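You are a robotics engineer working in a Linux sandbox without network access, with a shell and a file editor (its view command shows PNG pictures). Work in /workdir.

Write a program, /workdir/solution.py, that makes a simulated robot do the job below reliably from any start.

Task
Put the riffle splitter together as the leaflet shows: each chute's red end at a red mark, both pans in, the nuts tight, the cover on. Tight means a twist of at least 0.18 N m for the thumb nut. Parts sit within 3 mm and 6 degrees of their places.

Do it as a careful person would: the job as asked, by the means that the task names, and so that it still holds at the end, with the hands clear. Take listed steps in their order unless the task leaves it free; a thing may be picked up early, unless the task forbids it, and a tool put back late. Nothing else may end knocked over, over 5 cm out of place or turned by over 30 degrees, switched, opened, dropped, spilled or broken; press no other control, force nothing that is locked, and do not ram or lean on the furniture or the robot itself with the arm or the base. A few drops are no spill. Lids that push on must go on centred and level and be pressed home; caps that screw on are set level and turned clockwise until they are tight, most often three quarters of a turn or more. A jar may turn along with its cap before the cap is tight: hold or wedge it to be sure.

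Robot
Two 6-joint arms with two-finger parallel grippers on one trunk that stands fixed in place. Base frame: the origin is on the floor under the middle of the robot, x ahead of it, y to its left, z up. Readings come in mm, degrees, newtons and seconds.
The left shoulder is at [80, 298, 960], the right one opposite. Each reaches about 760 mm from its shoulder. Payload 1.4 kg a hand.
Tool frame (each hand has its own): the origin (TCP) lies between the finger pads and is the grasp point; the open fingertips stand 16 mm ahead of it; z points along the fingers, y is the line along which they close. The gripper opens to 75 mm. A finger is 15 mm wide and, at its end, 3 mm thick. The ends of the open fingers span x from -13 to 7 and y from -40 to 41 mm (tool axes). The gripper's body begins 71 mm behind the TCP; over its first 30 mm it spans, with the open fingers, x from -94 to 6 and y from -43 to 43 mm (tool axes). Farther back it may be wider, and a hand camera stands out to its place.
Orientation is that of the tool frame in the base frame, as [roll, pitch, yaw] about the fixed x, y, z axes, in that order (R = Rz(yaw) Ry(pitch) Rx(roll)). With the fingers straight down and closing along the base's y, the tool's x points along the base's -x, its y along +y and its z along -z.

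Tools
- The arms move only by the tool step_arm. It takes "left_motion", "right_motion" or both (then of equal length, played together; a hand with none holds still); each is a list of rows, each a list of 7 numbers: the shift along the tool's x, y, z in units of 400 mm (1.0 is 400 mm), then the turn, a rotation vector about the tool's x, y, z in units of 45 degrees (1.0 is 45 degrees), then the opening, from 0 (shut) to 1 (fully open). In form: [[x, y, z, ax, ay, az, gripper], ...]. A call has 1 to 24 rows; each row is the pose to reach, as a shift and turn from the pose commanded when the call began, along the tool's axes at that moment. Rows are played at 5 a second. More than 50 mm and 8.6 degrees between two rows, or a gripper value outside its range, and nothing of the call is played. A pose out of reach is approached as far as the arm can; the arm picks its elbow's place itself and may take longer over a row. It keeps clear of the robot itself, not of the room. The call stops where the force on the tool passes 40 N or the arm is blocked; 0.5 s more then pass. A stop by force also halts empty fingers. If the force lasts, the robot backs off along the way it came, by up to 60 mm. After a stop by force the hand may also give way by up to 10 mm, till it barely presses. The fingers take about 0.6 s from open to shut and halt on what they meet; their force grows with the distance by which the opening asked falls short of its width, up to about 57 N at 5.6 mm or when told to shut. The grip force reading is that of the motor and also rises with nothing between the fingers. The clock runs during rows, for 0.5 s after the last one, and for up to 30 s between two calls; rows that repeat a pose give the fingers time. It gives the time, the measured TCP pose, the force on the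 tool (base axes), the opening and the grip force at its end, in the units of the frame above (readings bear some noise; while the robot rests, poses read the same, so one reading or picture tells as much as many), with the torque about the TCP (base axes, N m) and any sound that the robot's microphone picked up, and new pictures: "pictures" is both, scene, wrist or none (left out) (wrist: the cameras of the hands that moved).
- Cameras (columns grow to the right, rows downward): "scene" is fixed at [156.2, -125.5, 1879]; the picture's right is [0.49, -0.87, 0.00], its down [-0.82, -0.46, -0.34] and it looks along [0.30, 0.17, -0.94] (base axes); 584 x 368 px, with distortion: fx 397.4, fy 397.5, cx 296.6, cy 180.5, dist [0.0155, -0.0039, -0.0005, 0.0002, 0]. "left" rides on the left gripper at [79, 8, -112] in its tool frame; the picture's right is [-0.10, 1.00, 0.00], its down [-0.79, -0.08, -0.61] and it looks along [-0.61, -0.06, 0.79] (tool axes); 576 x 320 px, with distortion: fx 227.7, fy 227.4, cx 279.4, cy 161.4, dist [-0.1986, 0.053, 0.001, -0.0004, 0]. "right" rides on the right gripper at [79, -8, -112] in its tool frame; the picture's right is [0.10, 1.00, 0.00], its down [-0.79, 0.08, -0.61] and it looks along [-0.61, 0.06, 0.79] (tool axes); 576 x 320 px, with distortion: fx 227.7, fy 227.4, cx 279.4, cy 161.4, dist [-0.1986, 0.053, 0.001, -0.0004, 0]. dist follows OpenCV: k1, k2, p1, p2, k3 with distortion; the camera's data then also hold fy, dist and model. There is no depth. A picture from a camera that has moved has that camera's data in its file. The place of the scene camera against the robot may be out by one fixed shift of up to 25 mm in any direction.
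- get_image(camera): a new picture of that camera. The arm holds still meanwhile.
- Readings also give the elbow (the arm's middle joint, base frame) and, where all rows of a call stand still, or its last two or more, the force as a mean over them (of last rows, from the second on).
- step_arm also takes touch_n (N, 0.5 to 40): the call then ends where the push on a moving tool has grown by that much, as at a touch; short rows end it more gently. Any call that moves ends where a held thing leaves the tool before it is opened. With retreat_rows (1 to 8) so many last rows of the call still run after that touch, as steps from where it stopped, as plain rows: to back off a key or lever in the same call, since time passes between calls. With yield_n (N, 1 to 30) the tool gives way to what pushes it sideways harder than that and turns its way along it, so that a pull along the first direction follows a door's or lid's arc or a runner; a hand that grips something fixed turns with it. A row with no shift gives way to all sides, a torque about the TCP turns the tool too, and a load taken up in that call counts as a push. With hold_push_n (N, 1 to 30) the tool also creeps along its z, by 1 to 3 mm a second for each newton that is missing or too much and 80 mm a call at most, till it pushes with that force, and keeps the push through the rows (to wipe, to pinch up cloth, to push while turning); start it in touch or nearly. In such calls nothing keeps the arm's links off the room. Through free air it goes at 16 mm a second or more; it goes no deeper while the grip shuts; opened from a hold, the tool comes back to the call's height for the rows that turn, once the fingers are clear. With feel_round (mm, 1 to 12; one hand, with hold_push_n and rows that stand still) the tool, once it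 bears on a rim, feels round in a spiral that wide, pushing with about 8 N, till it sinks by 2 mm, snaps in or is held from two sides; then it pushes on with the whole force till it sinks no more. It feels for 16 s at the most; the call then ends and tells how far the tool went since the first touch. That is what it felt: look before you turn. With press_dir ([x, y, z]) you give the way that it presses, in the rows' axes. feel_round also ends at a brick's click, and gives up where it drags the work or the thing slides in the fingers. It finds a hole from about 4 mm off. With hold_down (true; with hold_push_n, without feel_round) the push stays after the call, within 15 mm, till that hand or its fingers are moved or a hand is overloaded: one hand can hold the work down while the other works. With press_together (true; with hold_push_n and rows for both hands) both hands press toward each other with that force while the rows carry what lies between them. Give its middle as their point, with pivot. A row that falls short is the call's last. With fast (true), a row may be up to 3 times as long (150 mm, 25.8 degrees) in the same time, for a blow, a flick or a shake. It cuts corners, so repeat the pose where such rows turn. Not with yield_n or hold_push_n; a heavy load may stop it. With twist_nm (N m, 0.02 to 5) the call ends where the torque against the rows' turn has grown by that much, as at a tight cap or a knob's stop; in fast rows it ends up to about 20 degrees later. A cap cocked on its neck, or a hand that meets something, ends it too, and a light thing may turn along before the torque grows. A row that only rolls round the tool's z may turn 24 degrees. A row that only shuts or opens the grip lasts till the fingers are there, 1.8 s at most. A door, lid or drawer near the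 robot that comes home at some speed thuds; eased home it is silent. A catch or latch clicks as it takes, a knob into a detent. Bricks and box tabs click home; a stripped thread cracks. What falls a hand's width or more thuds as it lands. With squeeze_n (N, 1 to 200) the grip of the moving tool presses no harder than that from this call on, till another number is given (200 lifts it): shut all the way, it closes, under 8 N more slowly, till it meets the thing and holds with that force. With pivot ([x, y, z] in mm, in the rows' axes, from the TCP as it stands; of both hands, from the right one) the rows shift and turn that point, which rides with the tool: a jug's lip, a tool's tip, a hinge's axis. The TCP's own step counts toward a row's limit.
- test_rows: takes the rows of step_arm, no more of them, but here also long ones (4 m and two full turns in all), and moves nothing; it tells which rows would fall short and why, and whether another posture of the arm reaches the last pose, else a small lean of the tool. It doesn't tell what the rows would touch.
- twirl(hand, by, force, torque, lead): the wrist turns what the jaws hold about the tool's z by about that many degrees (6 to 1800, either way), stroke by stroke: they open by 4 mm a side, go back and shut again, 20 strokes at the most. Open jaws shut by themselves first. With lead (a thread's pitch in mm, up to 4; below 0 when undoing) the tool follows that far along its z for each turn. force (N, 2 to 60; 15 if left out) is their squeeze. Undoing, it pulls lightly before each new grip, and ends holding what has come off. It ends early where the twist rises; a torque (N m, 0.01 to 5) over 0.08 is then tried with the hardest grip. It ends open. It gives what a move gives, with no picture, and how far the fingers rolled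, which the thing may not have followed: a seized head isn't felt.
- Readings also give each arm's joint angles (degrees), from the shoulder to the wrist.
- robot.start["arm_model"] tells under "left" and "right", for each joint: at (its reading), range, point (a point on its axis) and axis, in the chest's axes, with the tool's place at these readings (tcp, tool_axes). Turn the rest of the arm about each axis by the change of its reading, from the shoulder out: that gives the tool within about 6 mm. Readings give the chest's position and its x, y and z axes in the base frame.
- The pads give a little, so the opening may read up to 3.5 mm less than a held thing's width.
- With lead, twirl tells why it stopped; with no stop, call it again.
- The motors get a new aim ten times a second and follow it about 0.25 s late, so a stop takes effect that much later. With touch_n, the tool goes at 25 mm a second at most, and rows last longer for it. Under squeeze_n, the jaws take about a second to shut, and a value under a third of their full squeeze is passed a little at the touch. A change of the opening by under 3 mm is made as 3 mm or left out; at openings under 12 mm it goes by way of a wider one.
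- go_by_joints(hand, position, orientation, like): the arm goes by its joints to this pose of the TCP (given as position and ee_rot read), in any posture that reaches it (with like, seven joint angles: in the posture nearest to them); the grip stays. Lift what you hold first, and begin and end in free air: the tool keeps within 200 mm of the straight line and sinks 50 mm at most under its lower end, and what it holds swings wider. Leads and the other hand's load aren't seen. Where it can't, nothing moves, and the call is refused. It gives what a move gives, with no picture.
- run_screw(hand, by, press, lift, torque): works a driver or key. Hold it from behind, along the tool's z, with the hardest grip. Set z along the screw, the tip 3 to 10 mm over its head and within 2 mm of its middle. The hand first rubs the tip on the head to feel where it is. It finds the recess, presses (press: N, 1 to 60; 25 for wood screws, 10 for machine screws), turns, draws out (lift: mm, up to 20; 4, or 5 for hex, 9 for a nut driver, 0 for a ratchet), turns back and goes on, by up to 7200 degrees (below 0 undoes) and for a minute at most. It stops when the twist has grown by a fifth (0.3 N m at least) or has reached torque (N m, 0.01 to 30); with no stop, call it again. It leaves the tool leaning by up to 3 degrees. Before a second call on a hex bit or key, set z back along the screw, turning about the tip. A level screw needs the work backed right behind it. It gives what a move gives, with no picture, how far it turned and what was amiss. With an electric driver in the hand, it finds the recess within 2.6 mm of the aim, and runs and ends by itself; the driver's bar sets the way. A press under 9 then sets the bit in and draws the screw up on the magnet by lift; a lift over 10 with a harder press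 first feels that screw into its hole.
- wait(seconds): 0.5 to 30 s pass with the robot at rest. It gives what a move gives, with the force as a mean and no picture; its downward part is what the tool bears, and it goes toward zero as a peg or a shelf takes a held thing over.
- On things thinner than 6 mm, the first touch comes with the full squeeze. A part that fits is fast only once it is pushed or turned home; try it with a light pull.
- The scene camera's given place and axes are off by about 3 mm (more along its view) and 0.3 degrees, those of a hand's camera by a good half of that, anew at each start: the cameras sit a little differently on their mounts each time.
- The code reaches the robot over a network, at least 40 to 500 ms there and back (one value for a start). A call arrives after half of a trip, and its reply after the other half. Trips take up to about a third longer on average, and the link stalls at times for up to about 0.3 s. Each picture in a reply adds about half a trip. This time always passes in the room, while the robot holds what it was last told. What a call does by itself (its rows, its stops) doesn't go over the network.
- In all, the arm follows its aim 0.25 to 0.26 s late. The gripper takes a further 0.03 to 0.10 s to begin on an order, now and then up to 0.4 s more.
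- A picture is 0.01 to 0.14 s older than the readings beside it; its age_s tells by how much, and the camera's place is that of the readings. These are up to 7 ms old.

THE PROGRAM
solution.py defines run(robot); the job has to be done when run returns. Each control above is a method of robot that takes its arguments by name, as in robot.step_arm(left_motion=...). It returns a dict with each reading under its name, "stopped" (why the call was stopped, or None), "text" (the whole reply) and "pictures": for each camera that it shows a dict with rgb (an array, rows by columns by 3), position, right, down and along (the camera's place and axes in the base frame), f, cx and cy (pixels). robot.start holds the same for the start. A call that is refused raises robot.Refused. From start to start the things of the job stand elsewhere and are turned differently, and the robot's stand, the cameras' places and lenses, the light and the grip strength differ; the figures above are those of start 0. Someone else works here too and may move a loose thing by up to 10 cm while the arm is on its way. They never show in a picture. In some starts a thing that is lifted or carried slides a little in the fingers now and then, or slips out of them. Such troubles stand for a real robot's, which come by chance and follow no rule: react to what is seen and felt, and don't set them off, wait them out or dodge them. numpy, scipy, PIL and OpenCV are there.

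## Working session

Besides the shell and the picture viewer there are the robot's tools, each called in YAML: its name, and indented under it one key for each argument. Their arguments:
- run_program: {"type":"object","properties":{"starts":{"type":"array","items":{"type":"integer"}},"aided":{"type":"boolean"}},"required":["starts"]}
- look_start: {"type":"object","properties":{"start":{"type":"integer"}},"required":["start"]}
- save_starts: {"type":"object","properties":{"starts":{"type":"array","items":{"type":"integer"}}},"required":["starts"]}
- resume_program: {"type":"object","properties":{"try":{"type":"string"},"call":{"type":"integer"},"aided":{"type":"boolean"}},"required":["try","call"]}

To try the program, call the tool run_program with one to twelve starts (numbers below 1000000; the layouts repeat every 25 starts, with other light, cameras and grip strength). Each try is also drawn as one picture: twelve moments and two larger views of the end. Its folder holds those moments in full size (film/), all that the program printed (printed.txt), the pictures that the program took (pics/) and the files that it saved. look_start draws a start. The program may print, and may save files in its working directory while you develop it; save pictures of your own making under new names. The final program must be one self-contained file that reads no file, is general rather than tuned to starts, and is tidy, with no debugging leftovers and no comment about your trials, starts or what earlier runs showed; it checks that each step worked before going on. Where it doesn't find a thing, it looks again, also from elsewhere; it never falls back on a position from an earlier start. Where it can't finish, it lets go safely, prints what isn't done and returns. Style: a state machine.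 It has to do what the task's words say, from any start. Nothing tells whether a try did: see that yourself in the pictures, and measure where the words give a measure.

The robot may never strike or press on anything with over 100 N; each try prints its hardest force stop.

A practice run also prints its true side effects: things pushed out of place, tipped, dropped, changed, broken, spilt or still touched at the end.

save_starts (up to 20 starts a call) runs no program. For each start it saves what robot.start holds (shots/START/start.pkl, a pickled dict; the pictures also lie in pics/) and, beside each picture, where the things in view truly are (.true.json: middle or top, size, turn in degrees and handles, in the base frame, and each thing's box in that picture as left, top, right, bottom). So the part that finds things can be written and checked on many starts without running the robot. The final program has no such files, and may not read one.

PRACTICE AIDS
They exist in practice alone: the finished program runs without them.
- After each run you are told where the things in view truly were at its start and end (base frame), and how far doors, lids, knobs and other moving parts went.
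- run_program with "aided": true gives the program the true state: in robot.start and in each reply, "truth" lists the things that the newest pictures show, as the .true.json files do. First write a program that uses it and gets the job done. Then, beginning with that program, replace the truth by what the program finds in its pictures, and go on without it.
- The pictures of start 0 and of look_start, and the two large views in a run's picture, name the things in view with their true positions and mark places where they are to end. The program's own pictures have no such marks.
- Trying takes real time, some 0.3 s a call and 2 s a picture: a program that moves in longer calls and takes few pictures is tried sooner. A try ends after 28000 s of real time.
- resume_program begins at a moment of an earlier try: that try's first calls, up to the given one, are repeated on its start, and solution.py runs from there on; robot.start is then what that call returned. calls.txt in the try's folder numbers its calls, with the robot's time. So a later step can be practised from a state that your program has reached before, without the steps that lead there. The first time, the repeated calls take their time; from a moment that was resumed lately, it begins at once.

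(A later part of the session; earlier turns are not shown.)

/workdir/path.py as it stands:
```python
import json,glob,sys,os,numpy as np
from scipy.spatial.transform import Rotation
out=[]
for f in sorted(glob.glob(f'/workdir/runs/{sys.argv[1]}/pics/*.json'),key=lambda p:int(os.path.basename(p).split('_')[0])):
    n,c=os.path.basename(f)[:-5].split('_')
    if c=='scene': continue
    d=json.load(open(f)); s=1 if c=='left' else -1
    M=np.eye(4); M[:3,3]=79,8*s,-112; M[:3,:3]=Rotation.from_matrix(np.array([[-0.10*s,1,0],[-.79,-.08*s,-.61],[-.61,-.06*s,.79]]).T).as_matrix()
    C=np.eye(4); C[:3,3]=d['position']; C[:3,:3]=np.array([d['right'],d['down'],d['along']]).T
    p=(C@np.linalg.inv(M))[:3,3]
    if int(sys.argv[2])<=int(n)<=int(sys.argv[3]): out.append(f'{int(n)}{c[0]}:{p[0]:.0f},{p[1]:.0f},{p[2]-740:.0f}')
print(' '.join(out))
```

run_program:
  starts: [904,907,908,909,910,912,914,915,917,919,920,923]

```text
start 904: the program ran to its end; ended at 1852 s after 565 calls; force stops 0; side effects: none; picture: runs/032_start904/film.png
truly, at the start (base frame, mm): splitter frame middle [561.0, -16.0, 805.0], turned -92.0 degrees; chute middle [414.0, 136.0, 765.0], turned -163.0 degrees; chute middle [435.0, 227.0, 765.0], turned 80.0 degrees; chute middle [449.0, 319.0, 765.0], turned 80.0 degrees; chute middle [392.0, 296.0, 765.0], turned -168.0 degrees; chute middle [419.0, 471.0, 765.0], turned -164.0 degrees; chute middle [514.0, 176.0, 765.0], turned 22.0 degrees; chute middle [535.0, 245.0, 765.0], turned 87.0 degrees; chute middle [528.0, 281.0, 765.0], turned -90.0 degrees; chute middle [527.0, 344.0, 765.0], turned -86.0 degrees; chute middle [536.0, 414.0, 765.0], turned 149.0 degrees; catch pan middle [621.0, 284.0, 761.0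], turned -80.0 degrees; catch pan middle [732.0, 314.0, 761.0], turned -97.0 degrees; hopper middle [470.0, -356.0, 763.0], turned -85.0 degrees; dust cover middle [593.0, -320.0, 756.0], turned -90.0 degrees; thumb nut middle [673.0, -209.0, 748.0], turned 166.0 degrees
truly, at the end (base frame, mm): splitter frame middle [559.0, -15.0, 805.0], turned -93.0 degrees; chute middle [560.0, -6.0, 827.0], turned -93.0 degrees; chute middle [561.0, 12.0, 827.0], turned 87.0 degrees; chute middle [563.0, 47.0, 827.0], turned 87.0 degrees; chute middle [564.0, 66.0, 827.0], turned -94.0 degrees; chute middle [556.0, -60.0, 827.0], turned 87.0 degrees; chute middle [555.0, -78.0, 827.0], turned -93.0 degrees; chute middle [554.0, -96.0, 827.0], turned 86.0 degrees; chute middle [557.0, -42.0, 827.0], turned -93.0 degrees; chute middle [562.0, 30.0, 827.0], turned -94.0 degrees; chute middle [558.0, -24.0, 827.0], turned 87.0 degrees; catch pan middle [621.0, -18.0, 769.0], turned -92.0 degrees; catch pan middle [498.0, -13.0, 769.0], turned -94.0 degrees; hopper middle [560.0, -16.0, 876.0], turned -93.0 degrees; dust cover middle [559.0, -15.0, 908.0], turned -93.0 degrees; thumb nut middle [567.0, 113.0, 865.0], turned 129.0 degrees
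The splitter is assembled.

start 907: the program ran to its end; ended at 1711 s after 503 calls; force stops 0; side effects: none; picture: runs/032_start907/film.png
truly, at the start (base frame, mm): splitter frame middle [504.0, -85.0, 805.0], turned -89.0 degrees; chute middle [476.0, 92.0, 765.0], turned 74.0 degrees; chute middle [420.0, 151.0, 765.0], turned 164.0 degrees; chute middle [384.0, 247.0, 765.0], turned 108.0 degrees; chute middle [489.0, 309.0, 765.0], turned -51.0 degrees; chute middle [551.0, 397.0, 765.0], turned -143.0 degrees; chute middle [561.0, 115.0, 765.0], turned -77.0 degrees; chute middle [489.0, 142.0, 765.0], turned 69.0 degrees; chute middle [488.0, 222.0, 765.0], turned -83.0 degrees; chute middle [479.0, 258.0, 765.0], turned -98.0 degrees; chute middle [379.0, 323.0, 765.0], turned 75.0 degrees; catch pan middle [575.0, 258.0, 761.0], turned -95.0 degrees; catch pan middle [696.0, 253.0, 761.0], turned -79.0 degrees; hopper middle [407.0, -412.0, 763.0], turned -90.0 degrees; dust cover middle [544.0, -407.0, 756.0], turned -84.0 degrees; thumb nut middle [692.0, -325.0, 748.0], turned 119.0 degrees
truly, at the end (base frame, mm): splitter frame middle [504.0, -85.0, 805.0], turned -89.0 degrees; chute middle [505.0, -94.0, 827.0], turned 92.0 degrees; chute middle [504.0, -76.0, 827.0], turned -88.0 degrees; chute middle [504.0, -58.0, 827.0], turned 91.0 degrees; chute middle [502.0, -4.0, 827.0], turned -89.0 degrees; chute middle [504.0, -41.0, 827.0], turned -89.0 degrees; chute middle [506.0, -166.0, 827.0], turned 91.0 degrees; chute middle [505.0, -130.0, 827.0], turned 92.0 degrees; chute middle [506.0, -148.0, 827.0], turned -88.0 degrees; chute middle [505.0, -112.0, 827.0], turned -89.0 degrees; chute middle [503.0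, -22.0, 827.0], turned 91.0 degrees; catch pan middle [566.0, -85.0, 769.0], turned -88.0 degrees; catch pan middle [442.0, -85.0, 769.0], turned -89.0 degrees; hopper middle [503.0, -86.0, 876.0], turned -89.0 degrees; dust cover middle [503.0, -85.0, 908.0], turned -89.0 degrees; thumb nut middle [507.0, -213.0, 865.0], turned -178.0 degrees
The splitter is assembled.

start 908: the program ran to its end; ended at 1693 s after 525 calls; force stops 0; side effects: none; picture: runs/032_start908/film.png
truly, at the start (base frame, mm): splitter frame middle [508.0, -20.0, 805.0], turned -90.0 degrees; chute middle [405.0, 190.0, 765.0], turned 94.0 degrees; chute middle [395.0, 230.0, 765.0], turned 94.0 degrees; chute middle [335.0, 258.0, 765.0], turned -179.0 degrees; chute middle [398.0, 301.0, 765.0], turned -73.0 degrees; chute middle [367.0, 353.0, 765.0], turned -83.0 degrees; chute middle [537.0, 176.0, 765.0], turned -112.0 degrees; chute middle [490.0, 235.0, 765.0], turned 61.0 degrees; chute middle [491.0, 283.0, 765.0], turned -92.0 degrees; chute middle [465.0, 362.0, 765.0], turned -80.0 degrees; chute middle [476.0, 423.0, 765.0], turned -51.0 degrees; catch pan middle [570.0, 322.0, 761.0], turned -92.0 degrees; catch pan middle [661.0, 335.0, 761.0], turned -98.0 degrees; hopper middle [386.0, -421.0, 763.0], turned 87.0 degrees; dust cover middle [526.0, -334.0, 756.0], turned -100.0 degrees; thumb nut middle [595.0, -200.0, 748.0], turned -14.0 degrees
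truly, at the end (base frame, mm): splitter frame middle [508.0, -20.0, 805.0], turned -90.0 degrees; chute middle [508.0, 43.0, 827.0], turned 90.0 degrees; chute middle [507.0, 7.0, 827.0], turned 90.0 degrees; chute middle [507.0, 61.0, 827.0], turned -90.0 degrees; chute middle [507.0, -65.0, 827.0], turned 90.0 degrees; chute middle [507.0, 25.0, 827.0], turned -89.0 degrees; chute middle [508.0, -101.0, 827.0], turned 90.0 degrees; chute middle [508.0, -29.0, 827.0], turned 90.0 degrees; chute middle [508.0, -11.0, 827.0], turned -90.0 degrees; chute middle [508.0, -48.0, 827.0], turned -90.0 degrees; chute middle [508.0, -83.0, 827.0], turned -90.0 degrees; catch pan middle [570.0, -21.0, 769.0], turned -91.0 degrees; catch pan middle [447.0, -20.0, 769.0], turned -90.0 degrees; hopper middle [508.0, -21.0, 876.0], turned 90.0 degrees; dust cover middle [509.0, -20.0, 908.0], turned -90.0 degrees; thumb nut middle [508.0, 108.0, 865.0], turned -49.0 degrees
The splitter is assembled.

start 909: the program ran to its end; ended at 2279 s after 621 calls; force stops 0; side effects: none; picture: runs/032_start909/film.png
truly, at the start (base frame, mm): splitter frame middle [498.0, -104.0, 805.0], turned -82.0 degrees; chute middle [387.0, 118.0, 765.0], turned -103.0 degrees; chute middle [363.0, 196.0, 765.0], turned 82.0 degrees; chute middle [383.0, 241.0, 765.0], turned 112.0 degrees; chute middle [394.0, 321.0, 765.0], turned -86.0 degrees; chute middle [389.0, 399.0, 765.0], turned 155.0 degrees; chute middle [505.0, 128.0, 765.0], turned -107.0 degrees; chute middle [470.0, 169.0, 765.0], turned 92.0 degrees; chute middle [474.0, 240.0, 765.0], turned -75.0 degrees; chute middle [478.0, 298.0, 765.0], turned 44.0 degrees; chute middle [475.0, 386.0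, 765.0], turned 74.0 degrees; catch pan middle [555.0, 268.0, 761.0], turned -89.0 degrees; catch pan middle [693.0, 277.0, 761.0], turned 106.0 degrees; hopper middle [405.0, -456.0, 763.0], turned 98.0 degrees; dust cover middle [550.0, -396.0, 756.0], turned -91.0 degrees; thumb nut middle [675.0, -355.0, 748.0], turned 94.0 degrees
truly, at the end (base frame, mm): splitter frame middle [498.0, -104.0, 805.0], turned -82.0 degrees; chute middle [487.0, -24.0, 827.0], turned -82.0 degrees; chute middle [506.0, -167.0, 827.0], turned -82.0 degrees; chute middle [502.0, -131.0, 827.0], turned -82.0 degrees; chute middle [496.0, -96.0, 827.0], turned -82.0 degrees; chute middle [489.0, -42.0, 827.0], turned 98.0 degrees; chute middle [508.0, -184.0, 827.0], turned 97.0 degrees; chute middle [498.0, -113.0, 827.0], turned 98.0 degrees; chute middle [491.0, -60.0, 827.0], turned -82.0 degrees; chute middle [503.0, -149.0, 827.0], turned 98.0 degrees; chute middle [494.0, -77.0, 827.0], turned 98.0 degrees; catch pan middle [559.0, -97.0, 769.0], turned -83.0 degrees; catch pan middle [437.0, -112.0, 769.0], turned 98.0 degrees; hopper middle [498.0, -105.0, 876.0], turned 98.0 degrees; dust cover middle [498.0, -104.0, 908.0], turned -82.0 degrees; thumb nut middle [481.0, 23.0, 865.0], turned 68.0 degrees
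The splitter is assembled.

start 910: the program ran to its end; ended at 1779 s after 565 calls; force stops 0; side effects: none; picture: runs/032_start910/film.png
truly, at the start (base frame, mm): splitter frame middle [489.0, -77.0, 805.0], turned -85.0 degrees; chute middle [383.0, 128.0, 765.0], turned 41.0 degrees; chute middle [393.0, 183.0, 765.0], turned 90.0 degrees; chute middle [372.0, 224.0, 765.0], turned 114.0 degrees; chute middle [420.0, 295.0, 765.0], turned -21.0 degrees; chute middle [365.0, 360.0, 765.0], turned 60.0 degrees; chute middle [592.0, 116.0, 765.0], turned 124.0 degrees; chute middle [500.0, 173.0, 765.0], turned 16.0 degrees; chute middle [487.0, 229.0, 765.0], turned -98.0 degrees; chute middle [480.0, 277.0, 765.0], turned 51.0 degrees; chute middle [574.0, 366.0, 765.0], turned 101.0 degrees; catch pan middle [577.0, 248.0, 761.0], turned -92.0 degrees; catch pan middle [714.0, 242.0, 761.0], turned -88.0 degrees; hopper middle [408.0, -395.0, 763.0], turned -95.0 degrees; dust cover middle [543.0, -405.0, 756.0], turned -95.0 degrees; thumb nut middle [724.0, -325.0, 748.0], turned -86.0 degrees
truly, at the end (base frame, mm): splitter frame middle [489.0, -77.0, 805.0], turned -85.0 degrees; chute middle [489.0, -69.0, 827.0], turned -85.0 degrees; chute middle [490.0, -87.0, 827.0], turned 95.0 degrees; chute middle [491.0, -105.0, 827.0], turned -85.0 degrees; chute middle [481.0, 3.0, 827.0], turned -85.0 degrees; chute middle [487.0, -51.0, 827.0], turned 96.0 degrees; chute middle [496.0, -158.0, 827.0], turned 95.0 degrees; chute middle [493.0, -122.0, 827.0], turned 95.0 degrees; chute middle [485.0, -33.0, 827.0], turned -85.0 degrees; chute middle [494.0, -140.0, 827.0], turned -85.0 degrees; chute middle [483.0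, -15.0, 827.0], turned 95.0 degrees; catch pan middle [551.0, -73.0, 769.0], turned -86.0 degrees; catch pan middle [426.0, -82.0, 769.0], turned -85.0 degrees; hopper middle [489.0, -78.0, 876.0], turned -85.0 degrees; dust cover middle [488.0, -77.0, 908.0], turned -85.0 degrees; thumb nut middle [500.0, -205.0, 865.0], turned -81.0 degrees
The splitter is assembled.

start 912: the program ran to its end; ended at 1859 s after 534 calls; force stops 0; side effects: none; picture: runs/032_start912/film.png
truly, at the start (base frame, mm): splitter frame middle [499.0, -46.0, 805.0], turned -81.0 degrees; chute middle [400.0, 133.0, 765.0], turned -92.0 degrees; chute middle [403.0, 212.0, 765.0], turned 105.0 degrees; chute middle [338.0, 178.0, 765.0], turned -175.0 degrees; chute middle [376.0, 284.0, 765.0], turned -80.0 degrees; chute middle [394.0, 346.0, 765.0], turned 75.0 degrees; chute middle [482.0, 142.0, 765.0], turned -96.0 degrees; chute middle [496.0, 184.0, 765.0], turned 96.0 degrees; chute middle [494.0, 218.0, 765.0], turned -92.0 degrees; chute middle [498.0, 303.0, 765.0], turned -155.0 degrees; chute middle [460.0, 377.0, 765.0], turned -43.0 degrees; catch pan middle [578.0, 255.0, 761.0], turned -85.0 degrees; catch pan middle [715.0, 249.0, 761.0], turned -73.0 degrees; hopper middle [401.0, -436.0, 763.0], turned -92.0 degrees; dust cover middle [544.0, -501.0, 756.0], turned 86.0 degrees; thumb nut middle [554.0, -235.0, 748.0], turned 88.0 degrees
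truly, at the end (base frame, mm): splitter frame middle [499.0, -46.0, 805.0], turned -82.0 degrees; chute middle [493.0, -2.0, 827.0], turned -82.0 degrees; chute middle [496.0, -20.0, 827.0], turned 98.0 degrees; chute middle [498.0, -38.0, 827.0], turned -82.0 degrees; chute middle [503.0, -73.0, 827.0], turned -81.0 degrees; chute middle [490.0, 16.0, 827.0], turned 98.0 degrees; chute middle [506.0, -91.0, 827.0], turned 98.0 degrees; chute middle [501.0, -55.0, 827.0], turned 98.0 degrees; chute middle [511.0, -126.0, 827.0], turned 98.0 degrees; chute middle [488.0, 34.0, 827.0], turned -81.0 degrees; chute middle [509.0, -109.0, 827.0], turned -82.0 degrees; catch pan middle [561.0, -38.0, 769.0], turned -82.0 degrees; catch pan middle [439.0, -54.0, 769.0], turned -82.0 degrees; hopper middle [500.0, -47.0, 876.0], turned -82.0 degrees; dust cover middle [500.0, -46.0, 908.0], turned 98.0 degrees; thumb nut middle [518.0, -173.0, 865.0], turned 10.0 degrees
The splitter is assembled.

start 914: the program ran to its end; ended at 2550 s after 788 calls; force stops 0; side effects: none; picture: runs/032_start914/film.png
truly, at the start (base frame, mm): splitter frame middle [505.0, 12.0, 805.0], turned -94.0 degrees; chute middle [393.0, 193.0, 765.0], turned -110.0 degrees; chute middle [399.0, 238.0, 765.0], turned 90.0 degrees; chute middle [390.0, 291.0, 765.0], turned 71.0 degrees; chute middle [405.0, 390.0, 765.0], turned 81.0 degrees; chute middle [438.0, 439.0, 765.0], turned -104.0 degrees; chute middle [489.0, 226.0, 765.0], turned -167.0 degrees; chute middle [580.0, 206.0, 765.0], turned 75.0 degrees; chute middle [492.0, 334.0, 765.0], turned -83.0 degrees; chute middle [467.0, 288.0, 765.0], turned -62.0 degrees; chute middle [372.0, 489.0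, 765.0], turned 91.0 degrees; catch pan middle [568.0, 340.0, 761.0], turned -90.0 degrees; catch pan middle [675.0, 401.0, 761.0], turned -110.0 degrees; hopper middle [367.0, -343.0, 763.0], turned 103.0 degrees; dust cover middle [567.0, -275.0, 756.0], turned -107.0 degrees; thumb nut middle [707.0, -237.0, 748.0], turned 98.0 degrees
truly, at the end (base frame, mm): splitter frame middle [505.0, 12.0, 805.0], turned -94.0 degrees; chute middle [512.0, 93.0, 827.0], turned -94.0 degrees; chute middle [508.0, 39.0, 827.0], turned 86.0 degrees; chute middle [499.0, -69.0, 827.0], turned 86.0 degrees; chute middle [504.0, 3.0, 827.0], turned 86.0 degrees; chute middle [509.0, 57.0, 827.0], turned -94.0 degrees; chute middle [511.0, 75.0, 827.0], turned 86.0 degrees; chute middle [501.0, -51.0, 827.0], turned -94.0 degrees; chute middle [503.0, -15.0, 827.0], turned -94.0 degrees; chute middle [506.0, 21.0, 827.0], turned -94.0 degrees; chute middle [502.0, -33.0, 827.0], turned 86.0 degrees; catch pan middle [567.0, 6.0, 769.0], turned -95.0 degrees; catch pan middle [444.0, 17.0, 769.0], turned -94.0 degrees; hopper middle [505.0, 11.0, 876.0], turned 85.0 degrees; dust cover middle [506.0, 12.0, 908.0], turned -94.0 degrees; thumb nut middle [515.0, 139.0, 865.0], turned 53.0 degrees
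The splitter is assembled.

start 915: the program ran to its end; ended at 1670 s after 500 calls; force stops 0; side effects: none; picture: runs/032_start915/film.png
truly, at the start (base frame, mm): splitter frame middle [484.0, -81.0, 805.0], turned -86.0 degrees; chute middle [419.0, 122.0, 765.0], turned -106.0 degrees; chute middle [371.0, 169.0, 765.0], turned 82.0 degrees; chute middle [391.0, 214.0, 765.0], turned 98.0 degrees; chute middle [396.0, 273.0, 765.0], turned 83.0 degrees; chute middle [358.0, 345.0, 765.0], turned -162.0 degrees; chute middle [490.0, 110.0, 765.0], turned -152.0 degrees; chute middle [476.0, 188.0, 765.0], turned 88.0 degrees; chute middle [471.0, 219.0, 765.0], turned -91.0 degrees; chute middle [468.0, 308.0, 765.0], turned -151.0 degrees; chute middle [566.0, 342.0, 765.0], turned -134.0 degrees; catch pan middle [558.0, 215.0, 761.0], turned -91.0 degrees; catch pan middle [663.0, 307.0, 761.0], turned 100.0 degrees; hopper middle [402.0, -396.0, 763.0], turned -82.0 degrees; dust cover middle [534.0, -368.0, 756.0], turned -90.0 degrees; thumb nut middle [651.0, -322.0, 748.0], turned 108.0 degrees
truly, at the end (base frame, mm): splitter frame middle [484.0, -81.0, 805.0], turned -86.0 degrees; chute middle [480.0, -36.0, 827.0], turned -85.0 degrees; chute middle [485.0, -90.0, 827.0], turned 94.0 degrees; chute middle [483.0, -54.0, 827.0], turned 94.0 degrees; chute middle [480.0, -18.0, 827.0], turned 94.0 degrees; chute middle [483.0, -72.0, 827.0], turned -86.0 degrees; chute middle [490.0, -161.0, 827.0], turned 94.0 degrees; chute middle [487.0, -126.0, 827.0], turned 94.0 degrees; chute middle [489.0, -144.0, 827.0], turned -86.0 degrees; chute middle [478.0, 0.0, 827.0], turned -86.0 degrees; chute middle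 [486.0, -108.0, 827.0], turned -86.0 degrees; catch pan middle [545.0, -78.0, 769.0], turned -86.0 degrees; catch pan middle [424.0, -84.0, 769.0], turned 94.0 degrees; hopper middle [485.0, -82.0, 876.0], turned -86.0 degrees; dust cover middle [484.0, -81.0, 908.0], turned -86.0 degrees; thumb nut middle [475.0, 47.0, 865.0], turned 46.0 degrees
truly, parts that move: brown sample box right lid wing turns from 90 (shut) to 0 (open) degrees: 0 at the start, 0 to 0 on the way, 0 at the end
The splitter is assembled.

start 917: the program ran to its end; ended at 1574 s after 497 calls; force stops 0; side effects: none; picture: runs/032_start917/film.png
truly, at the start (base frame, mm): splitter frame middle [488.0, -43.0, 805.0], turned 84.0 degrees; chute middle [373.0, 151.0, 765.0], turned -88.0 degrees; chute middle [382.0, 188.0, 765.0], turned 89.0 degrees; chute middle [372.0, 272.0, 765.0], turned -82.0 degrees; chute middle [405.0, 316.0, 765.0], turned 110.0 degrees; chute middle [409.0, 373.0, 765.0], turned 111.0 degrees; chute middle [447.0, 133.0, 765.0], turned -86.0 degrees; chute middle [469.0, 178.0, 765.0], turned 96.0 degrees; chute middle [471.0, 231.0, 765.0], turned -59.0 degrees; chute middle [473.0, 310.0, 765.0], turned -88.0 degrees; chute middle [516.0, 373.0, 765.0], turned 178.0 degrees; catch pan middle [559.0, 235.0, 761.0], turned -95.0 degrees; catch pan middle [684.0, 291.0, 761.0], turned 117.0 degrees; hopper middle [407.0, -411.0, 763.0], turned -90.0 degrees; dust cover middle [527.0, -462.0, 756.0], turned 89.0 degrees; thumb nut middle [701.0, -323.0, 748.0], turned 16.0 degrees
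truly, at the end (base frame, mm): splitter frame middle [488.0, -43.0, 805.0], turned 84.0 degrees; chute middle [485.0, -71.0, 827.0], turned -96.0 degrees; chute middle [495.0, 19.0, 827.0], turned 84.0 degrees; chute middle [496.0, 37.0, 827.0], turned -96.0 degrees; chute middle [481.0, -124.0, 827.0], turned 85.0 degrees; chute middle [491.0, -17.0, 827.0], turned 85.0 degrees; chute middle [482.0, -106.0, 827.0], turned -96.0 degrees; chute middle [484.0, -88.0, 827.0], turned 84.0 degrees; chute middle [489.0, -35.0, 827.0], turned -96.0 degrees; chute middle [493.0, 1.0, 827.0], turned -96.0 degrees; chute middle [487.0, -52.0, 827.0], turned 84.0 degrees; catch pan middle [549.0, -50.0, 769.0], turned -96.0 degrees; catch pan middle [427.0, -38.0, 769.0], turned 83.0 degrees; hopper middle [489.0, -44.0, 876.0], turned -96.0 degrees; dust cover middle [489.0, -43.0, 908.0], turned 84.0 degrees; thumb nut middle [475.0, -171.0, 865.0], turned 32.0 degrees
truly, parts that move: brown sample box left lid wing turns from 90 (shut) to 0 (open) degrees: 0 at the start, 0 to 0 on the way, 0 at the end; brown sample box lid turns from 90 (shut) to 0 (open) degrees: 0 at the start, 0 to 0 on the way, 0 at the end; brown sample box lid flap turns from 90 (shut) to 0 (open) degrees: 0 at the start, 0 to 0 on the way, 0 at the end
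The splitter is assembled.

start 919: the program ran to its end; ended at 1756 s after 516 calls; force stops 0; side effects: none; picture: runs/032_start919/film.png
truly, at the start (base frame, mm): splitter frame middle [478.0, 26.0, 805.0], turned -89.0 degrees; chute middle [410.0, 210.0, 765.0], turned 54.0 degrees; chute middle [365.0, 282.0, 765.0], turned 96.0 degrees; chute middle [365.0, 316.0, 765.0], turned -93.0 degrees; chute middle [393.0, 394.0, 765.0], turned -109.0 degrees; chute middle [464.0, 446.0, 765.0], turned -32.0 degrees; chute middle [613.0, 164.0, 765.0], turned 166.0 degrees; chute middle [451.0, 262.0, 765.0], turned 76.0 degrees; chute middle [435.0, 320.0, 765.0], turned -111.0 degrees; chute middle [463.0, 378.0, 765.0], turned -95.0 degrees; chute middle [413.0, 452.0, 765.0], turned -161.0 degrees; catch pan middle [570.0, 333.0, 761.0], turned -85.0 degrees; catch pan middle [712.0, 357.0, 761.0], turned -75.0 degrees; hopper middle [411.0, -363.0, 763.0], turned 101.0 degrees; dust cover middle [560.0, -246.0, 756.0], turned -87.0 degrees; thumb nut middle [689.0, -222.0, 748.0], turned 4.0 degrees
truly, at the end (base frame, mm): splitter frame middle [478.0, 26.0, 805.0], turned -89.0 degrees; chute middle [478.0, 53.0, 827.0], turned 91.0 degrees; chute middle [478.0, 17.0, 827.0], turned 90.0 degrees; chute middle [478.0, -19.0, 827.0], turned 91.0 degrees; chute middle [477.0, 107.0, 827.0], turned -89.0 degrees; chute middle [478.0, -1.0, 827.0], turned -89.0 degrees; chute middle [479.0, -55.0, 827.0], turned 90.0 degrees; chute middle [477.0, 89.0, 827.0], turned 91.0 degrees; chute middle [477.0, 71.0, 827.0], turned -90.0 degrees; chute middle [478.0, 35.0, 827.0], turned -89.0 degrees; chute middle [479.0, -37.0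, 827.0], turned -89.0 degrees; catch pan middle [540.0, 26.0, 769.0], turned -90.0 degrees; catch pan middle [415.0, 26.0, 769.0], turned -89.0 degrees; hopper middle [478.0, 25.0, 876.0], turned 90.0 degrees; dust cover middle [478.0, 26.0, 908.0], turned -90.0 degrees; thumb nut middle [477.0, 154.0, 865.0], turned -34.0 degrees
The splitter is assembled.

start 920: the program ran to its end; ended at 1723 s after 512 calls; force stops 0; side effects: none; picture: runs/032_start920/film.png
truly, at the start (base frame, mm): splitter frame middle [485.0, -56.0, 805.0], turned 90.0 degrees; chute middle [379.0, 141.0, 765.0], turned -76.0 degrees; chute middle [408.0, 195.0, 765.0], turned 78.0 degrees; chute middle [411.0, 239.0, 765.0], turned 88.0 degrees; chute middle [370.0, 308.0, 765.0], turned -50.0 degrees; chute middle [365.0, 379.0, 765.0], turned -21.0 degrees; chute middle [473.0, 127.0, 765.0], turned -112.0 degrees; chute middle [478.0, 183.0, 765.0], turned 90.0 degrees; chute middle [478.0, 231.0, 765.0], turned -90.0 degrees; chute middle [445.0, 295.0, 765.0], turned -104.0 degrees; chute middle [445.0, 344.0, 765.0], turned 83.0 degrees; catch pan middle [559.0, 227.0, 761.0], turned -84.0 degrees; catch pan middle [682.0, 255.0, 761.0], turned -99.0 degrees; hopper middle [392.0, -435.0, 763.0], turned -93.0 degrees; dust cover middle [517.0, -328.0, 756.0], turned -89.0 degrees; thumb nut middle [683.0, -328.0, 748.0], turned -94.0 degrees
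truly, at the end (base frame, mm): splitter frame middle [485.0, -56.0, 805.0], turned 90.0 degrees; chute middle [486.0, -11.0, 827.0], turned -90.0 degrees; chute middle [485.0, -65.0, 827.0], turned 90.0 degrees; chute middle [485.0, -29.0, 827.0], turned 90.0 degrees; chute middle [485.0, -47.0, 827.0], turned -90.0 degrees; chute middle [485.0, -119.0, 827.0], turned -90.0 degrees; chute middle [485.0, -137.0, 827.0], turned 90.0 degrees; chute middle [485.0, -101.0, 827.0], turned 90.0 degrees; chute middle [484.0, -83.0, 827.0], turned -90.0 degrees; chute middle [486.0, 25.0, 827.0], turned -90.0 degrees; chute middle [485.0, 7.0, 827.0], turned 89.0 degrees; catch pan middle [546.0, -57.0, 769.0], turned -91.0 degrees; catch pan middle [424.0, -56.0, 769.0], turned -91.0 degrees; hopper middle [485.0, -57.0, 876.0], turned -91.0 degrees; dust cover middle [485.0, -56.0, 908.0], turned -91.0 degrees; thumb nut middle [484.0, -184.0, 865.0], turned -117.0 degrees
The splitter is assembled.

start 923: the program ran to its end; ended at 1832 s after 531 calls; force stops 0; side effects: none; picture: runs/032_start923/film.png
truly, at the start (base frame, mm): splitter frame middle [505.0, -81.0, 805.0], turned -85.0 degrees; chute middle [426.0, 102.0, 765.0], turned -82.0 degrees; chute middle [407.0, 207.0, 765.0], turned 86.0 degrees; chute middle [350.0, 123.0, 765.0], turned 40.0 degrees; chute middle [384.0, 282.0, 765.0], turned -119.0 degrees; chute middle [431.0, 380.0, 765.0], turned 14.0 degrees; chute middle [505.0, 117.0, 765.0], turned -178.0 degrees; chute middle [560.0, 101.0, 765.0], turned 113.0 degrees; chute middle [481.0, 242.0, 765.0], turned -80.0 degrees; chute middle [470.0, 293.0, 765.0], turned -101.0 degrees; chute middle [472.0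, 360.0, 765.0], turned 180.0 degrees; catch pan middle [570.0, 279.0, 761.0], turned -85.0 degrees; catch pan middle [700.0, 275.0, 761.0], turned -91.0 degrees; hopper middle [386.0, -390.0, 763.0], turned -90.0 degrees; dust cover middle [534.0, -360.0, 756.0], turned -80.0 degrees; thumb nut middle [725.0, -310.0, 748.0], turned 13.0 degrees
truly, at the end (base frame, mm): splitter frame middle [504.0, -81.0, 805.0], turned -85.0 degrees; chute middle [503.0, -73.0, 827.0], turned -85.0 degrees; chute middle [499.0, -18.0, 827.0], turned 95.0 degrees; chute middle [501.0, -37.0, 827.0], turned -85.0 degrees; chute middle [497.0, 0.0, 827.0], turned -85.0 degrees; chute middle [502.0, -54.0, 827.0], turned 95.0 degrees; chute middle [512.0, -161.0, 827.0], turned 95.0 degrees; chute middle [508.0, -126.0, 827.0], turned 95.0 degrees; chute middle [510.0, -144.0, 827.0], turned -85.0 degrees; chute middle [506.0, -108.0, 827.0], turned -85.0 degrees; chute middle [505.0, -90.0, 827.0], turned 95.0 degrees; catch pan middle [568.0, -77.0, 769.0], turned -85.0 degrees; catch pan middle [443.0, -86.0, 769.0], turned -85.0 degrees; hopper middle [505.0, -82.0, 876.0], turned -85.0 degrees; dust cover middle [505.0, -81.0, 908.0], turned -85.0 degrees; thumb nut middle [515.0, -209.0, 865.0], turned 15.0 degrees
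truly, parts that move: brown sample box lid flap turns from 90 (shut) to 0 (open) degrees: 0 at the start, 0 to 0 on the way, 0 at the end; brown sample box right lid wing turns from 90 (shut) to 0 (open) degrees: 0 at the start, 0 to 0 on the way, 0 at the end
The splitter is assembled.
```

```bash
cd /workdir && cmp solution.py built_v10.py && echo same && ls runs | tail -15 && ls runs/032_start914 | head && python path.py 032_start914 0 999 | wc -l
```

```text
same
031_start804
031_start809
032_start904
032_start907
032_start908
032_start909
032_start910
032_start912
032_start914
032_start915
032_start917
032_start919
032_start920
032_start923
tmp
calls.txt
film
film.png
pics
printed.txt
solution.py
1
```

```bash
cd /workdir && for d in runs/032_start*; do echo "== $d: $(wc -l < $d/calls.txt) calls"; cat $d/printed.txt | head -20; done
```

```text
== runs/032_start904: 565 calls
The splitter is assembled.
== runs/032_start907: 503 calls
The splitter is assembled.
== runs/032_start908: 525 calls
The splitter is assembled.
== runs/032_start909: 621 calls
The splitter is assembled.
== runs/032_start910: 565 calls
The splitter is assembled.
== runs/032_start912: 534 calls
The splitter is assembled.
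== runs/032_start914: 788 calls
The splitter is assembled.
== runs/032_start915: 500 calls
The splitter is assembled.
== runs/032_start917: 497 calls
The splitter is assembled.
== runs/032_start919: 516 calls
The splitter is assembled.
== runs/032_start920: 512 calls
The splitter is assembled.
== runs/032_start923: 531 calls
The splitter is assembled.
```

```bash
cd /workdir && cat path.py; echo ----; head -30 runs/032_start914/calls.txt | cut -c1-260; echo ----; cat pm.py; ls runs/032_start914/pics | wc -l
```

```text
import json,glob,sys,os,numpy as np
from scipy.spatial.transform import Rotation
out=[]
for f in sorted(glob.glob(f'/workdir/runs/{sys.argv[1]}/pics/*.json'),key=lambda p:int(os.path.basename(p).split('_')[0])):
    n,c=os.path.basename(f)[:-5].split('_')
    if c=='scene': continue
    d=json.load(open(f)); s=1 if c=='left' else -1
    M=np.eye(4); M[:3,3]=79,8*s,-112; M[:3,:3]=Rotation.from_matrix(np.array([[-0.10*s,1,0],[-.79,-.08*s,-.61],[-.61,-.06*s,.79]]).T).as_matrix()
    C=np.eye(4); C[:3,3]=d['position']; C[:3,:3]=np.array([d['right'],d['down'],d['along']]).T
    p=(C@np.linalg.inv(M))[:3,3]
    if int(sys.argv[2])<=int(n)<=int(sys.argv[3]): out.append(f'{int(n)}{c[0]}:{p[0]:.0f},{p[1]:.0f},{p[2]-740:.0f}')
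print(' '.join(out))
----
1 4.6 s step_arm
2 6.9 s step_arm
3 9.8 s step_arm
4 13.1 s step_arm
5 16.7 s step_arm
6 22.1 s step_arm
7 26.4 s step_arm
8 30.3 s step_arm
9 34.7 s step_arm
10 39.0 s step_arm
11 44.0 s step_arm
12 48.3 s step_arm
13 52.7 s step_arm
14 56.0 s step_arm
15 61.1 s step_arm
16 65.6 s step_arm
17 81.1 s step_arm
18 84.4 s step_arm
19 87.6 s step_arm
20 89.8 s step_arm
21 91.0 s step_arm
22 93.3 s step_arm
23 99.8 s step_arm
24 101.4 s step_arm
25 105.3 s step_arm
26 107.2 s step_arm
27 109.0 s step_arm
28 110.6 s step_arm
29 112.8 s step_arm
30 121.1 s step_arm
----
import cv2,numpy as np,sys,glob
# pm.py RUN "110,112" cols scale [crop x0,x1,y0,y1]
o=[]
for n in eval('['+sys.argv[2]+']'):
    im=cv2.imread([f for f in glob.glob(f'/workdir/runs/{sys.argv[1]}/pics/{n:03d}_*.png') if 'scene' not in f][0])[::-1,::-1].copy()
    if len(sys.argv)>5: x0,x1,y0,y1=eval(sys.argv[5]); im=im[y0:y1,x0:x1].copy()
    sc=float(sys.argv[4]); im=cv2.resize(im,None,fx=sc,fy=sc,interpolation=cv2.INTER_CUBIC); cv2.putText(im,str(n),(5,25),0,.8,(0,255,255),2); o.append(im)
cols=int(sys.argv[3])
while len(o)%cols: o.append(np.zeros_like(o[0]))
cv2.imwrite('/workdir/tmp/a.png',np.vstack([np.hstack(o[i:i+cols]) for i in range(0,len(o),cols)]))
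456
```

View /workdir/runs/032_start914/film.png

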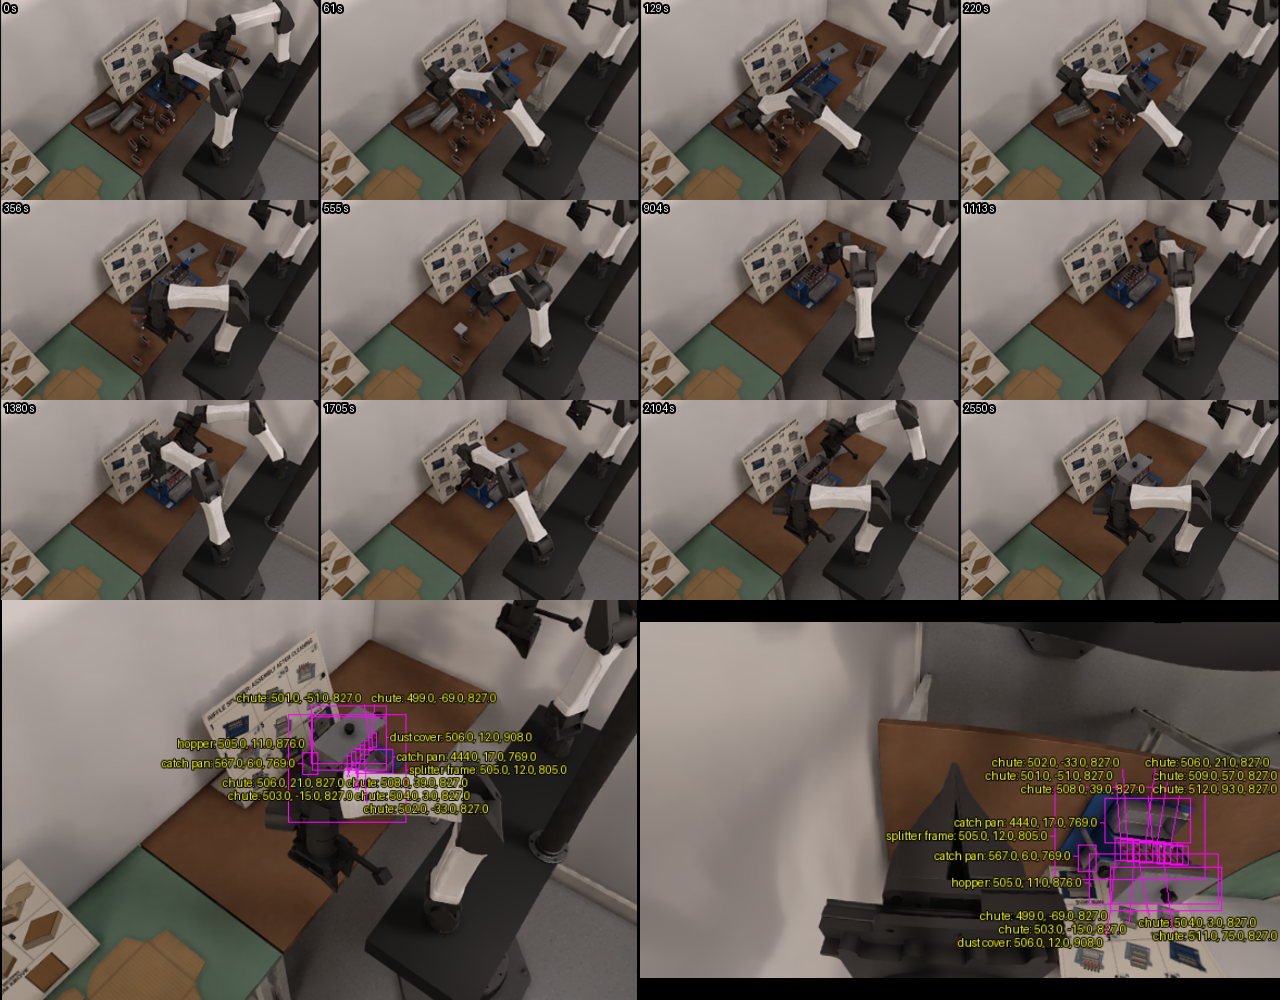

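```bash
cd /workdir && python path.py 032_start914 0 999 | fold -w 220; echo; python path.py 032_start909 0 999 | fold -w 220; ls runs/032_start914/film
```

```text
0l:321,230,238 0r:266,-41,238 2l:368,86,243 4l:367,108,230 5l:413,133,201 7l:375,-2,182 10r:377,-87,231 11r:412,-113,200 13r:374,18,181 14r:376,-225,164 16r:588,-314,134 18r:448,-378,163 21l:379,250,164 22l:590,335,136 2
4l:449,400,166 25l:578,208,84 28l:581,204,50 32l:578,204,83 36l:376,98,86 42l:376,95,84 46l:576,414,69 48l:579,427,36 51l:579,429,71 52l:598,162,99 54l:592,164,85 55l:594,160,71 57l:589,163,61 59l:591,164,98 60l:592,191,
68 64l:588,149,33 66l:586,117,35 67l:586,106,35 68l:584,106,33 70l:583,102,33 71l:586,101,35 73l:590,114,76 74l:587,128,133 76l:638,312,66 78l:642,320,35 81l:644,321,71 84l:588,357,138 86l:588,298,67 88l:591,290,36 90l:5
93,288,70 92l:407,-73,98 93l:421,-77,89 94l:422,-73,71 96l:422,-72,52 98l:421,-71,87 99l:392,193,90 102l:391,193,51 104l:392,193,86 105l:502,89,182 116l:509,92,166 117l:433,437,85 119l:436,440,50 122l:436,441,85 123l:503
,57,183 133l:506,55,165 137r:375,83,83 141r:374,93,56 143r:372,92,89 146r:490,-45,186 158r:499,-54,168 160l:459,285,85 163l:464,283,53 165l:464,283,88 166l:495,19,184 175l:502,18,171 176l:485,331,87 178l:488,334,52 181l:
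488,334,86 182l:494,-14,185 194l:500,-17,170 195l:390,292,89 197l:388,292,52 199l:389,292,86 200l:460,254,233 202l:456,260,190 204l:463,340,101 205l:457,358,95 206l:456,324,96 207l:393,238,85 209l:400,236,52 212l:399,235
,86 214l:497,35,183 224l:508,38,167 225l:365,483,83 228l:369,491,52 230l:371,491,87 232l:354,493,144 233l:360,490,116 234l:358,508,115 235l:354,472,114 236l:395,392,81 239l:401,390,51 241l:402,390,87 242l:496,1,182 246l:
494,0,161 255l:501,1,170 256l:367,485,84 258l:370,493,51 261l:370,493,85 262l:491,-31,183 275l:499,-35,168 278l:494,209,87 280l:494,211,50 282l:494,212,84 284l:491,81,178 296l:498,77,167 297l:474,310,59 299l:474,315,25 3
01l:472,316,58 302l:483,241,81 307l:485,243,81 310l:478,236,119 311l:472,248,114 312l:473,214,117 313l:478,229,83 315l:485,227,54 318l:484,230,88 319l:487,-66,183 330l:489,-68,159 338l:488,-68,160 347l:489,-68,159 354l:4
89,-68,161 361l:490,-68,159 369l:489,-68,160 372l:487,-69,190 387l:491,-68,158 395l:493,-68,158 403l:493,-68,159 411l:493,-68,158 418l:492,-69,158 425l:493,-68,159 429l:489,-67,183 438l:493,-69,160 445l:492,-69,159 454l:
493,-69,159 462l:493,-69,159 470l:493,-69,160 480l:495,-69,159 484l:380,53,85 489l:378,59,93 490l:379,67,84 492l:383,68,50 494l:384,68,86 496l:482,-68,180 506l:492,-71,174 507l:416,134,206 509r:384,-438,69 512r:388,-435,
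38 514r:388,-435,72 515r:465,-389,144 517r:425,-298,145 518r:435,-431,69 520r:440,-433,38 522r:438,-434,73 523r:491,-84,188 524l:491,171,228 526r:493,-85,179 532r:497,-85,160 533l:493,170,229 535l:493,169,229 537l:493,16
9,229 541l:494,169,229 544r:495,-84,187 545l:494,168,229 547r:701,-236,48 549r:702,-241,15 554r:705,-239,54 555r:430,-190,52 560r:435,-183,53 563l:440,-181,61 566l:436,-183,22 570l:438,-184,61 571l:512,142,176 572l:516,1
41,155 578l:514,142,139 580l:514,143,175 581l:512,139,170 593l:516,140,144 602l:516,140,145 612l:515,140,144 621l:515,140,144 631l:515,139,143 640l:514,139,142 649l:514,140,142 659l:514,140,140 665l:514,140,141 668l:513,
139,139 679l:516,141,174 681r:715,-316,46 683r:721,-318,21 686r:724,-318,58 687r:489,-122,173 688r:492,-119,156 693r:492,-119,140 695r:493,-120,177 696r:498,-117,169 713r:498,-118,147 723r:498,-119,147 733r:498,-119,145 
744r:498,-119,144 753r:500,-120,143 764r:500,-119,143 775r:498,-119,142 779r:499,-119,141 788r:494,-121,175 789r:561,-278,65 791r:566,-277,34 794r:566,-278,68 795r:501,7,220 796r:506,10,210 804r:505,11,191 805r:506,-0,20
8 812r:504,7,191 814r:501,11,209 823r:504,8,191 824r:499,2,207 834r:501,6,189 835r:508,9,207 843r:506,7,188 844r:506,2,205 852r:504,7,183 854r:504,6,220 855r:411,-111,204

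0l:245,481,237 0r:308,-125,263 2l:369,86,244 4l:381,-26,229 5l:412,15,209 7l:361,-121,189 11r:364,-187,223 12r:406,-224,205 14r:368,-93,183 15r:366,-337,169 17r:573,-434,140 19r:431,-494,169 22l:378,128,166 23l:614,216,1
57 25l:454,287,166 26l:504,6,187 28l:633,296,151 30l:566,358,78 33l:563,358,45 36l:565,360,82 37l:557,49,107 39l:552,53,97 43l:551,53,76 45l:547,55,69 47l:545,57,101 49l:536,93,86 53l:544,45,53 55l:548,12,54 56l:548,1,54
 57l:549,-1,54 59l:548,-2,52 60l:552,-3,54 62l:548,11,92 64l:661,360,79 66l:666,363,50 70l:666,362,83 73l:405,-37,99 74l:410,-36,85 76l:413,-41,72 78l:416,-41,53 80l:415,-39,86 81l:381,111,100 84l:382,111,61 86l:383,111,
95 88l:473,-40,191 96l:475,-39,166 104l:481,-36,177 106l:469,235,100 108l:471,235,63 110l:470,235,98 112l:476,-73,194 122l:483,-70,182 123l:385,322,102 126l:386,322,65 128l:387,322,101 129l:477,-108,194 136l:476,-110,169
 143l:485,-108,181 144l:386,238,91 147l:386,238,54 149l:387,238,90 151l:404,98,91 156l:400,92,92 161r:408,92,88 163r:407,101,62 166r:404,97,95 167r:490,-132,187 176r:498,-133,169 179l:365,193,92 181l:365,189,56 183l:364,
190,90 185l:401,93,94 190l:400,94,91 195r:401,92,89 198r:403,99,61 200r:402,97,94 201r:497,-168,192 210r:505,-169,171 212l:471,309,93 214l:476,304,61 218l:477,305,96 220l:465,300,147 221l:482,294,119 222l:478,314,122 223
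l:479,278,123 224l:464,392,96 227l:469,396,65 230l:468,396,100 231l:476,-91,188 234l:477,-91,181 246l:486,-91,181 248l:393,396,94 251l:390,401,60 253l:391,401,96 254l:476,-52,194 263l:478,-52,168 271l:479,-53,182 272l:45
8,162,103 274l:456,164,67 276l:456,164,103 277l:474,-125,193 286l:483,-125,182 287l:476,320,100 289l:475,320,60 291l:475,319,96 292l:561,216,133 294l:539,209,154 296l:551,281,104 297l:543,300,105 298l:546,266,107 299l:50
2,122,91 301l:506,119,57 303l:507,119,93 305l:403,95,95 311l:400,95,93 315r:408,89,82 319r:407,100,66 322r:403,95,96 323r:500,-185,191 334r:501,-188,160 344r:507,-186,171 346l:551,315,65 348l:549,311,24 350l:549,312,58 3
52l:402,113,92 356l:403,114,92 359l:388,90,124 360l:384,108,123 361l:388,71,122 362l:369,93,76 364l:375,85,48 366l:377,81,87 368l:384,52,97 373l:384,49,92 376l:397,58,119 377l:423,81,124 378l:408,42,117 381r:434,59,86 38
4r:435,66,58 387r:433,66,92 388r:491,-150,189 399r:497,-157,166 400r:407,-230,206 401r:417,-549,74 404r:412,-549,38 408r:414,-552,79 409r:507,-201,196 410l:449,46,238 412r:512,-205,181 419r:509,-201,164 420l:450,44,238 4
24l:450,44,238 427r:511,-199,193 428l:450,43,238 430r:671,-355,56 433r:675,-355,29 439r:675,-355,64 440r:473,15,172 441r:478,23,164 449r:479,19,154 450r:477,20,160 452r:477,21,147 454r:478,17,181 458l:474,12,179 474l:478
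,14,153 488l:478,13,152 501l:478,14,152 513l:477,14,150 527l:476,13,150 539l:477,13,150 544l:477,13,149 548l:477,14,148 556l:477,19,184 559r:721,-416,63 562r:721,-411,37 564r:714,-409,53 568r:715,-408,19 572r:711,-409,54
 573r:450,-319,61 577r:450,-322,58 578r:445,-319,57 580r:447,-317,21 582r:445,-317,55 583r:509,-223,179 584r:508,-226,156 587r:507,-223,144 589r:508,-224,181 591r:517,-236,173 601r:519,-234,148 607r:519,-235,148 613r:519
,-234,148 620r:519,-234,147 626r:518,-234,146 632r:518,-234,146 639r:519,-233,146 645r:518,-234,145 651r:518,-234,144 657r:518,-234,144 660r:518,-233,143 662r:518,-233,143 668r:515,-234,178 669r:548,-398,71 671r:545,-399
,36 674r:547,-398,73 675r:494,-107,228 677r:497,-104,210 683r:496,-109,189 685r:495,-109,224 686r:405,-228,207
00_0s.png
01_61s.png
02_129s.png
03_220s.png
04_356s.png
05_555s.png
06_904s.png
07_1113s.png
08_1380s.png
09_1705s.png
10_2104s.png
11_2550s.png
```

```bash
cd /workdir && python pm.py 032_start914 "195,199,200,202,204,225,230,232,233,297,301,302,307,310,313,319,330,372,429,480,484,489,490,496,506" 5 0.55 && cp tmp/a.png tmp/c914.png && python pm.py 032_start909 "212,214,218,220,221,287,289,291,292,296,346,348,350,352,356,359,362,366,368,376,381,387,388,399,400" 5 0.55 && cp tmp/a.png tmp/c909.png
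```

```text
(no output)
```

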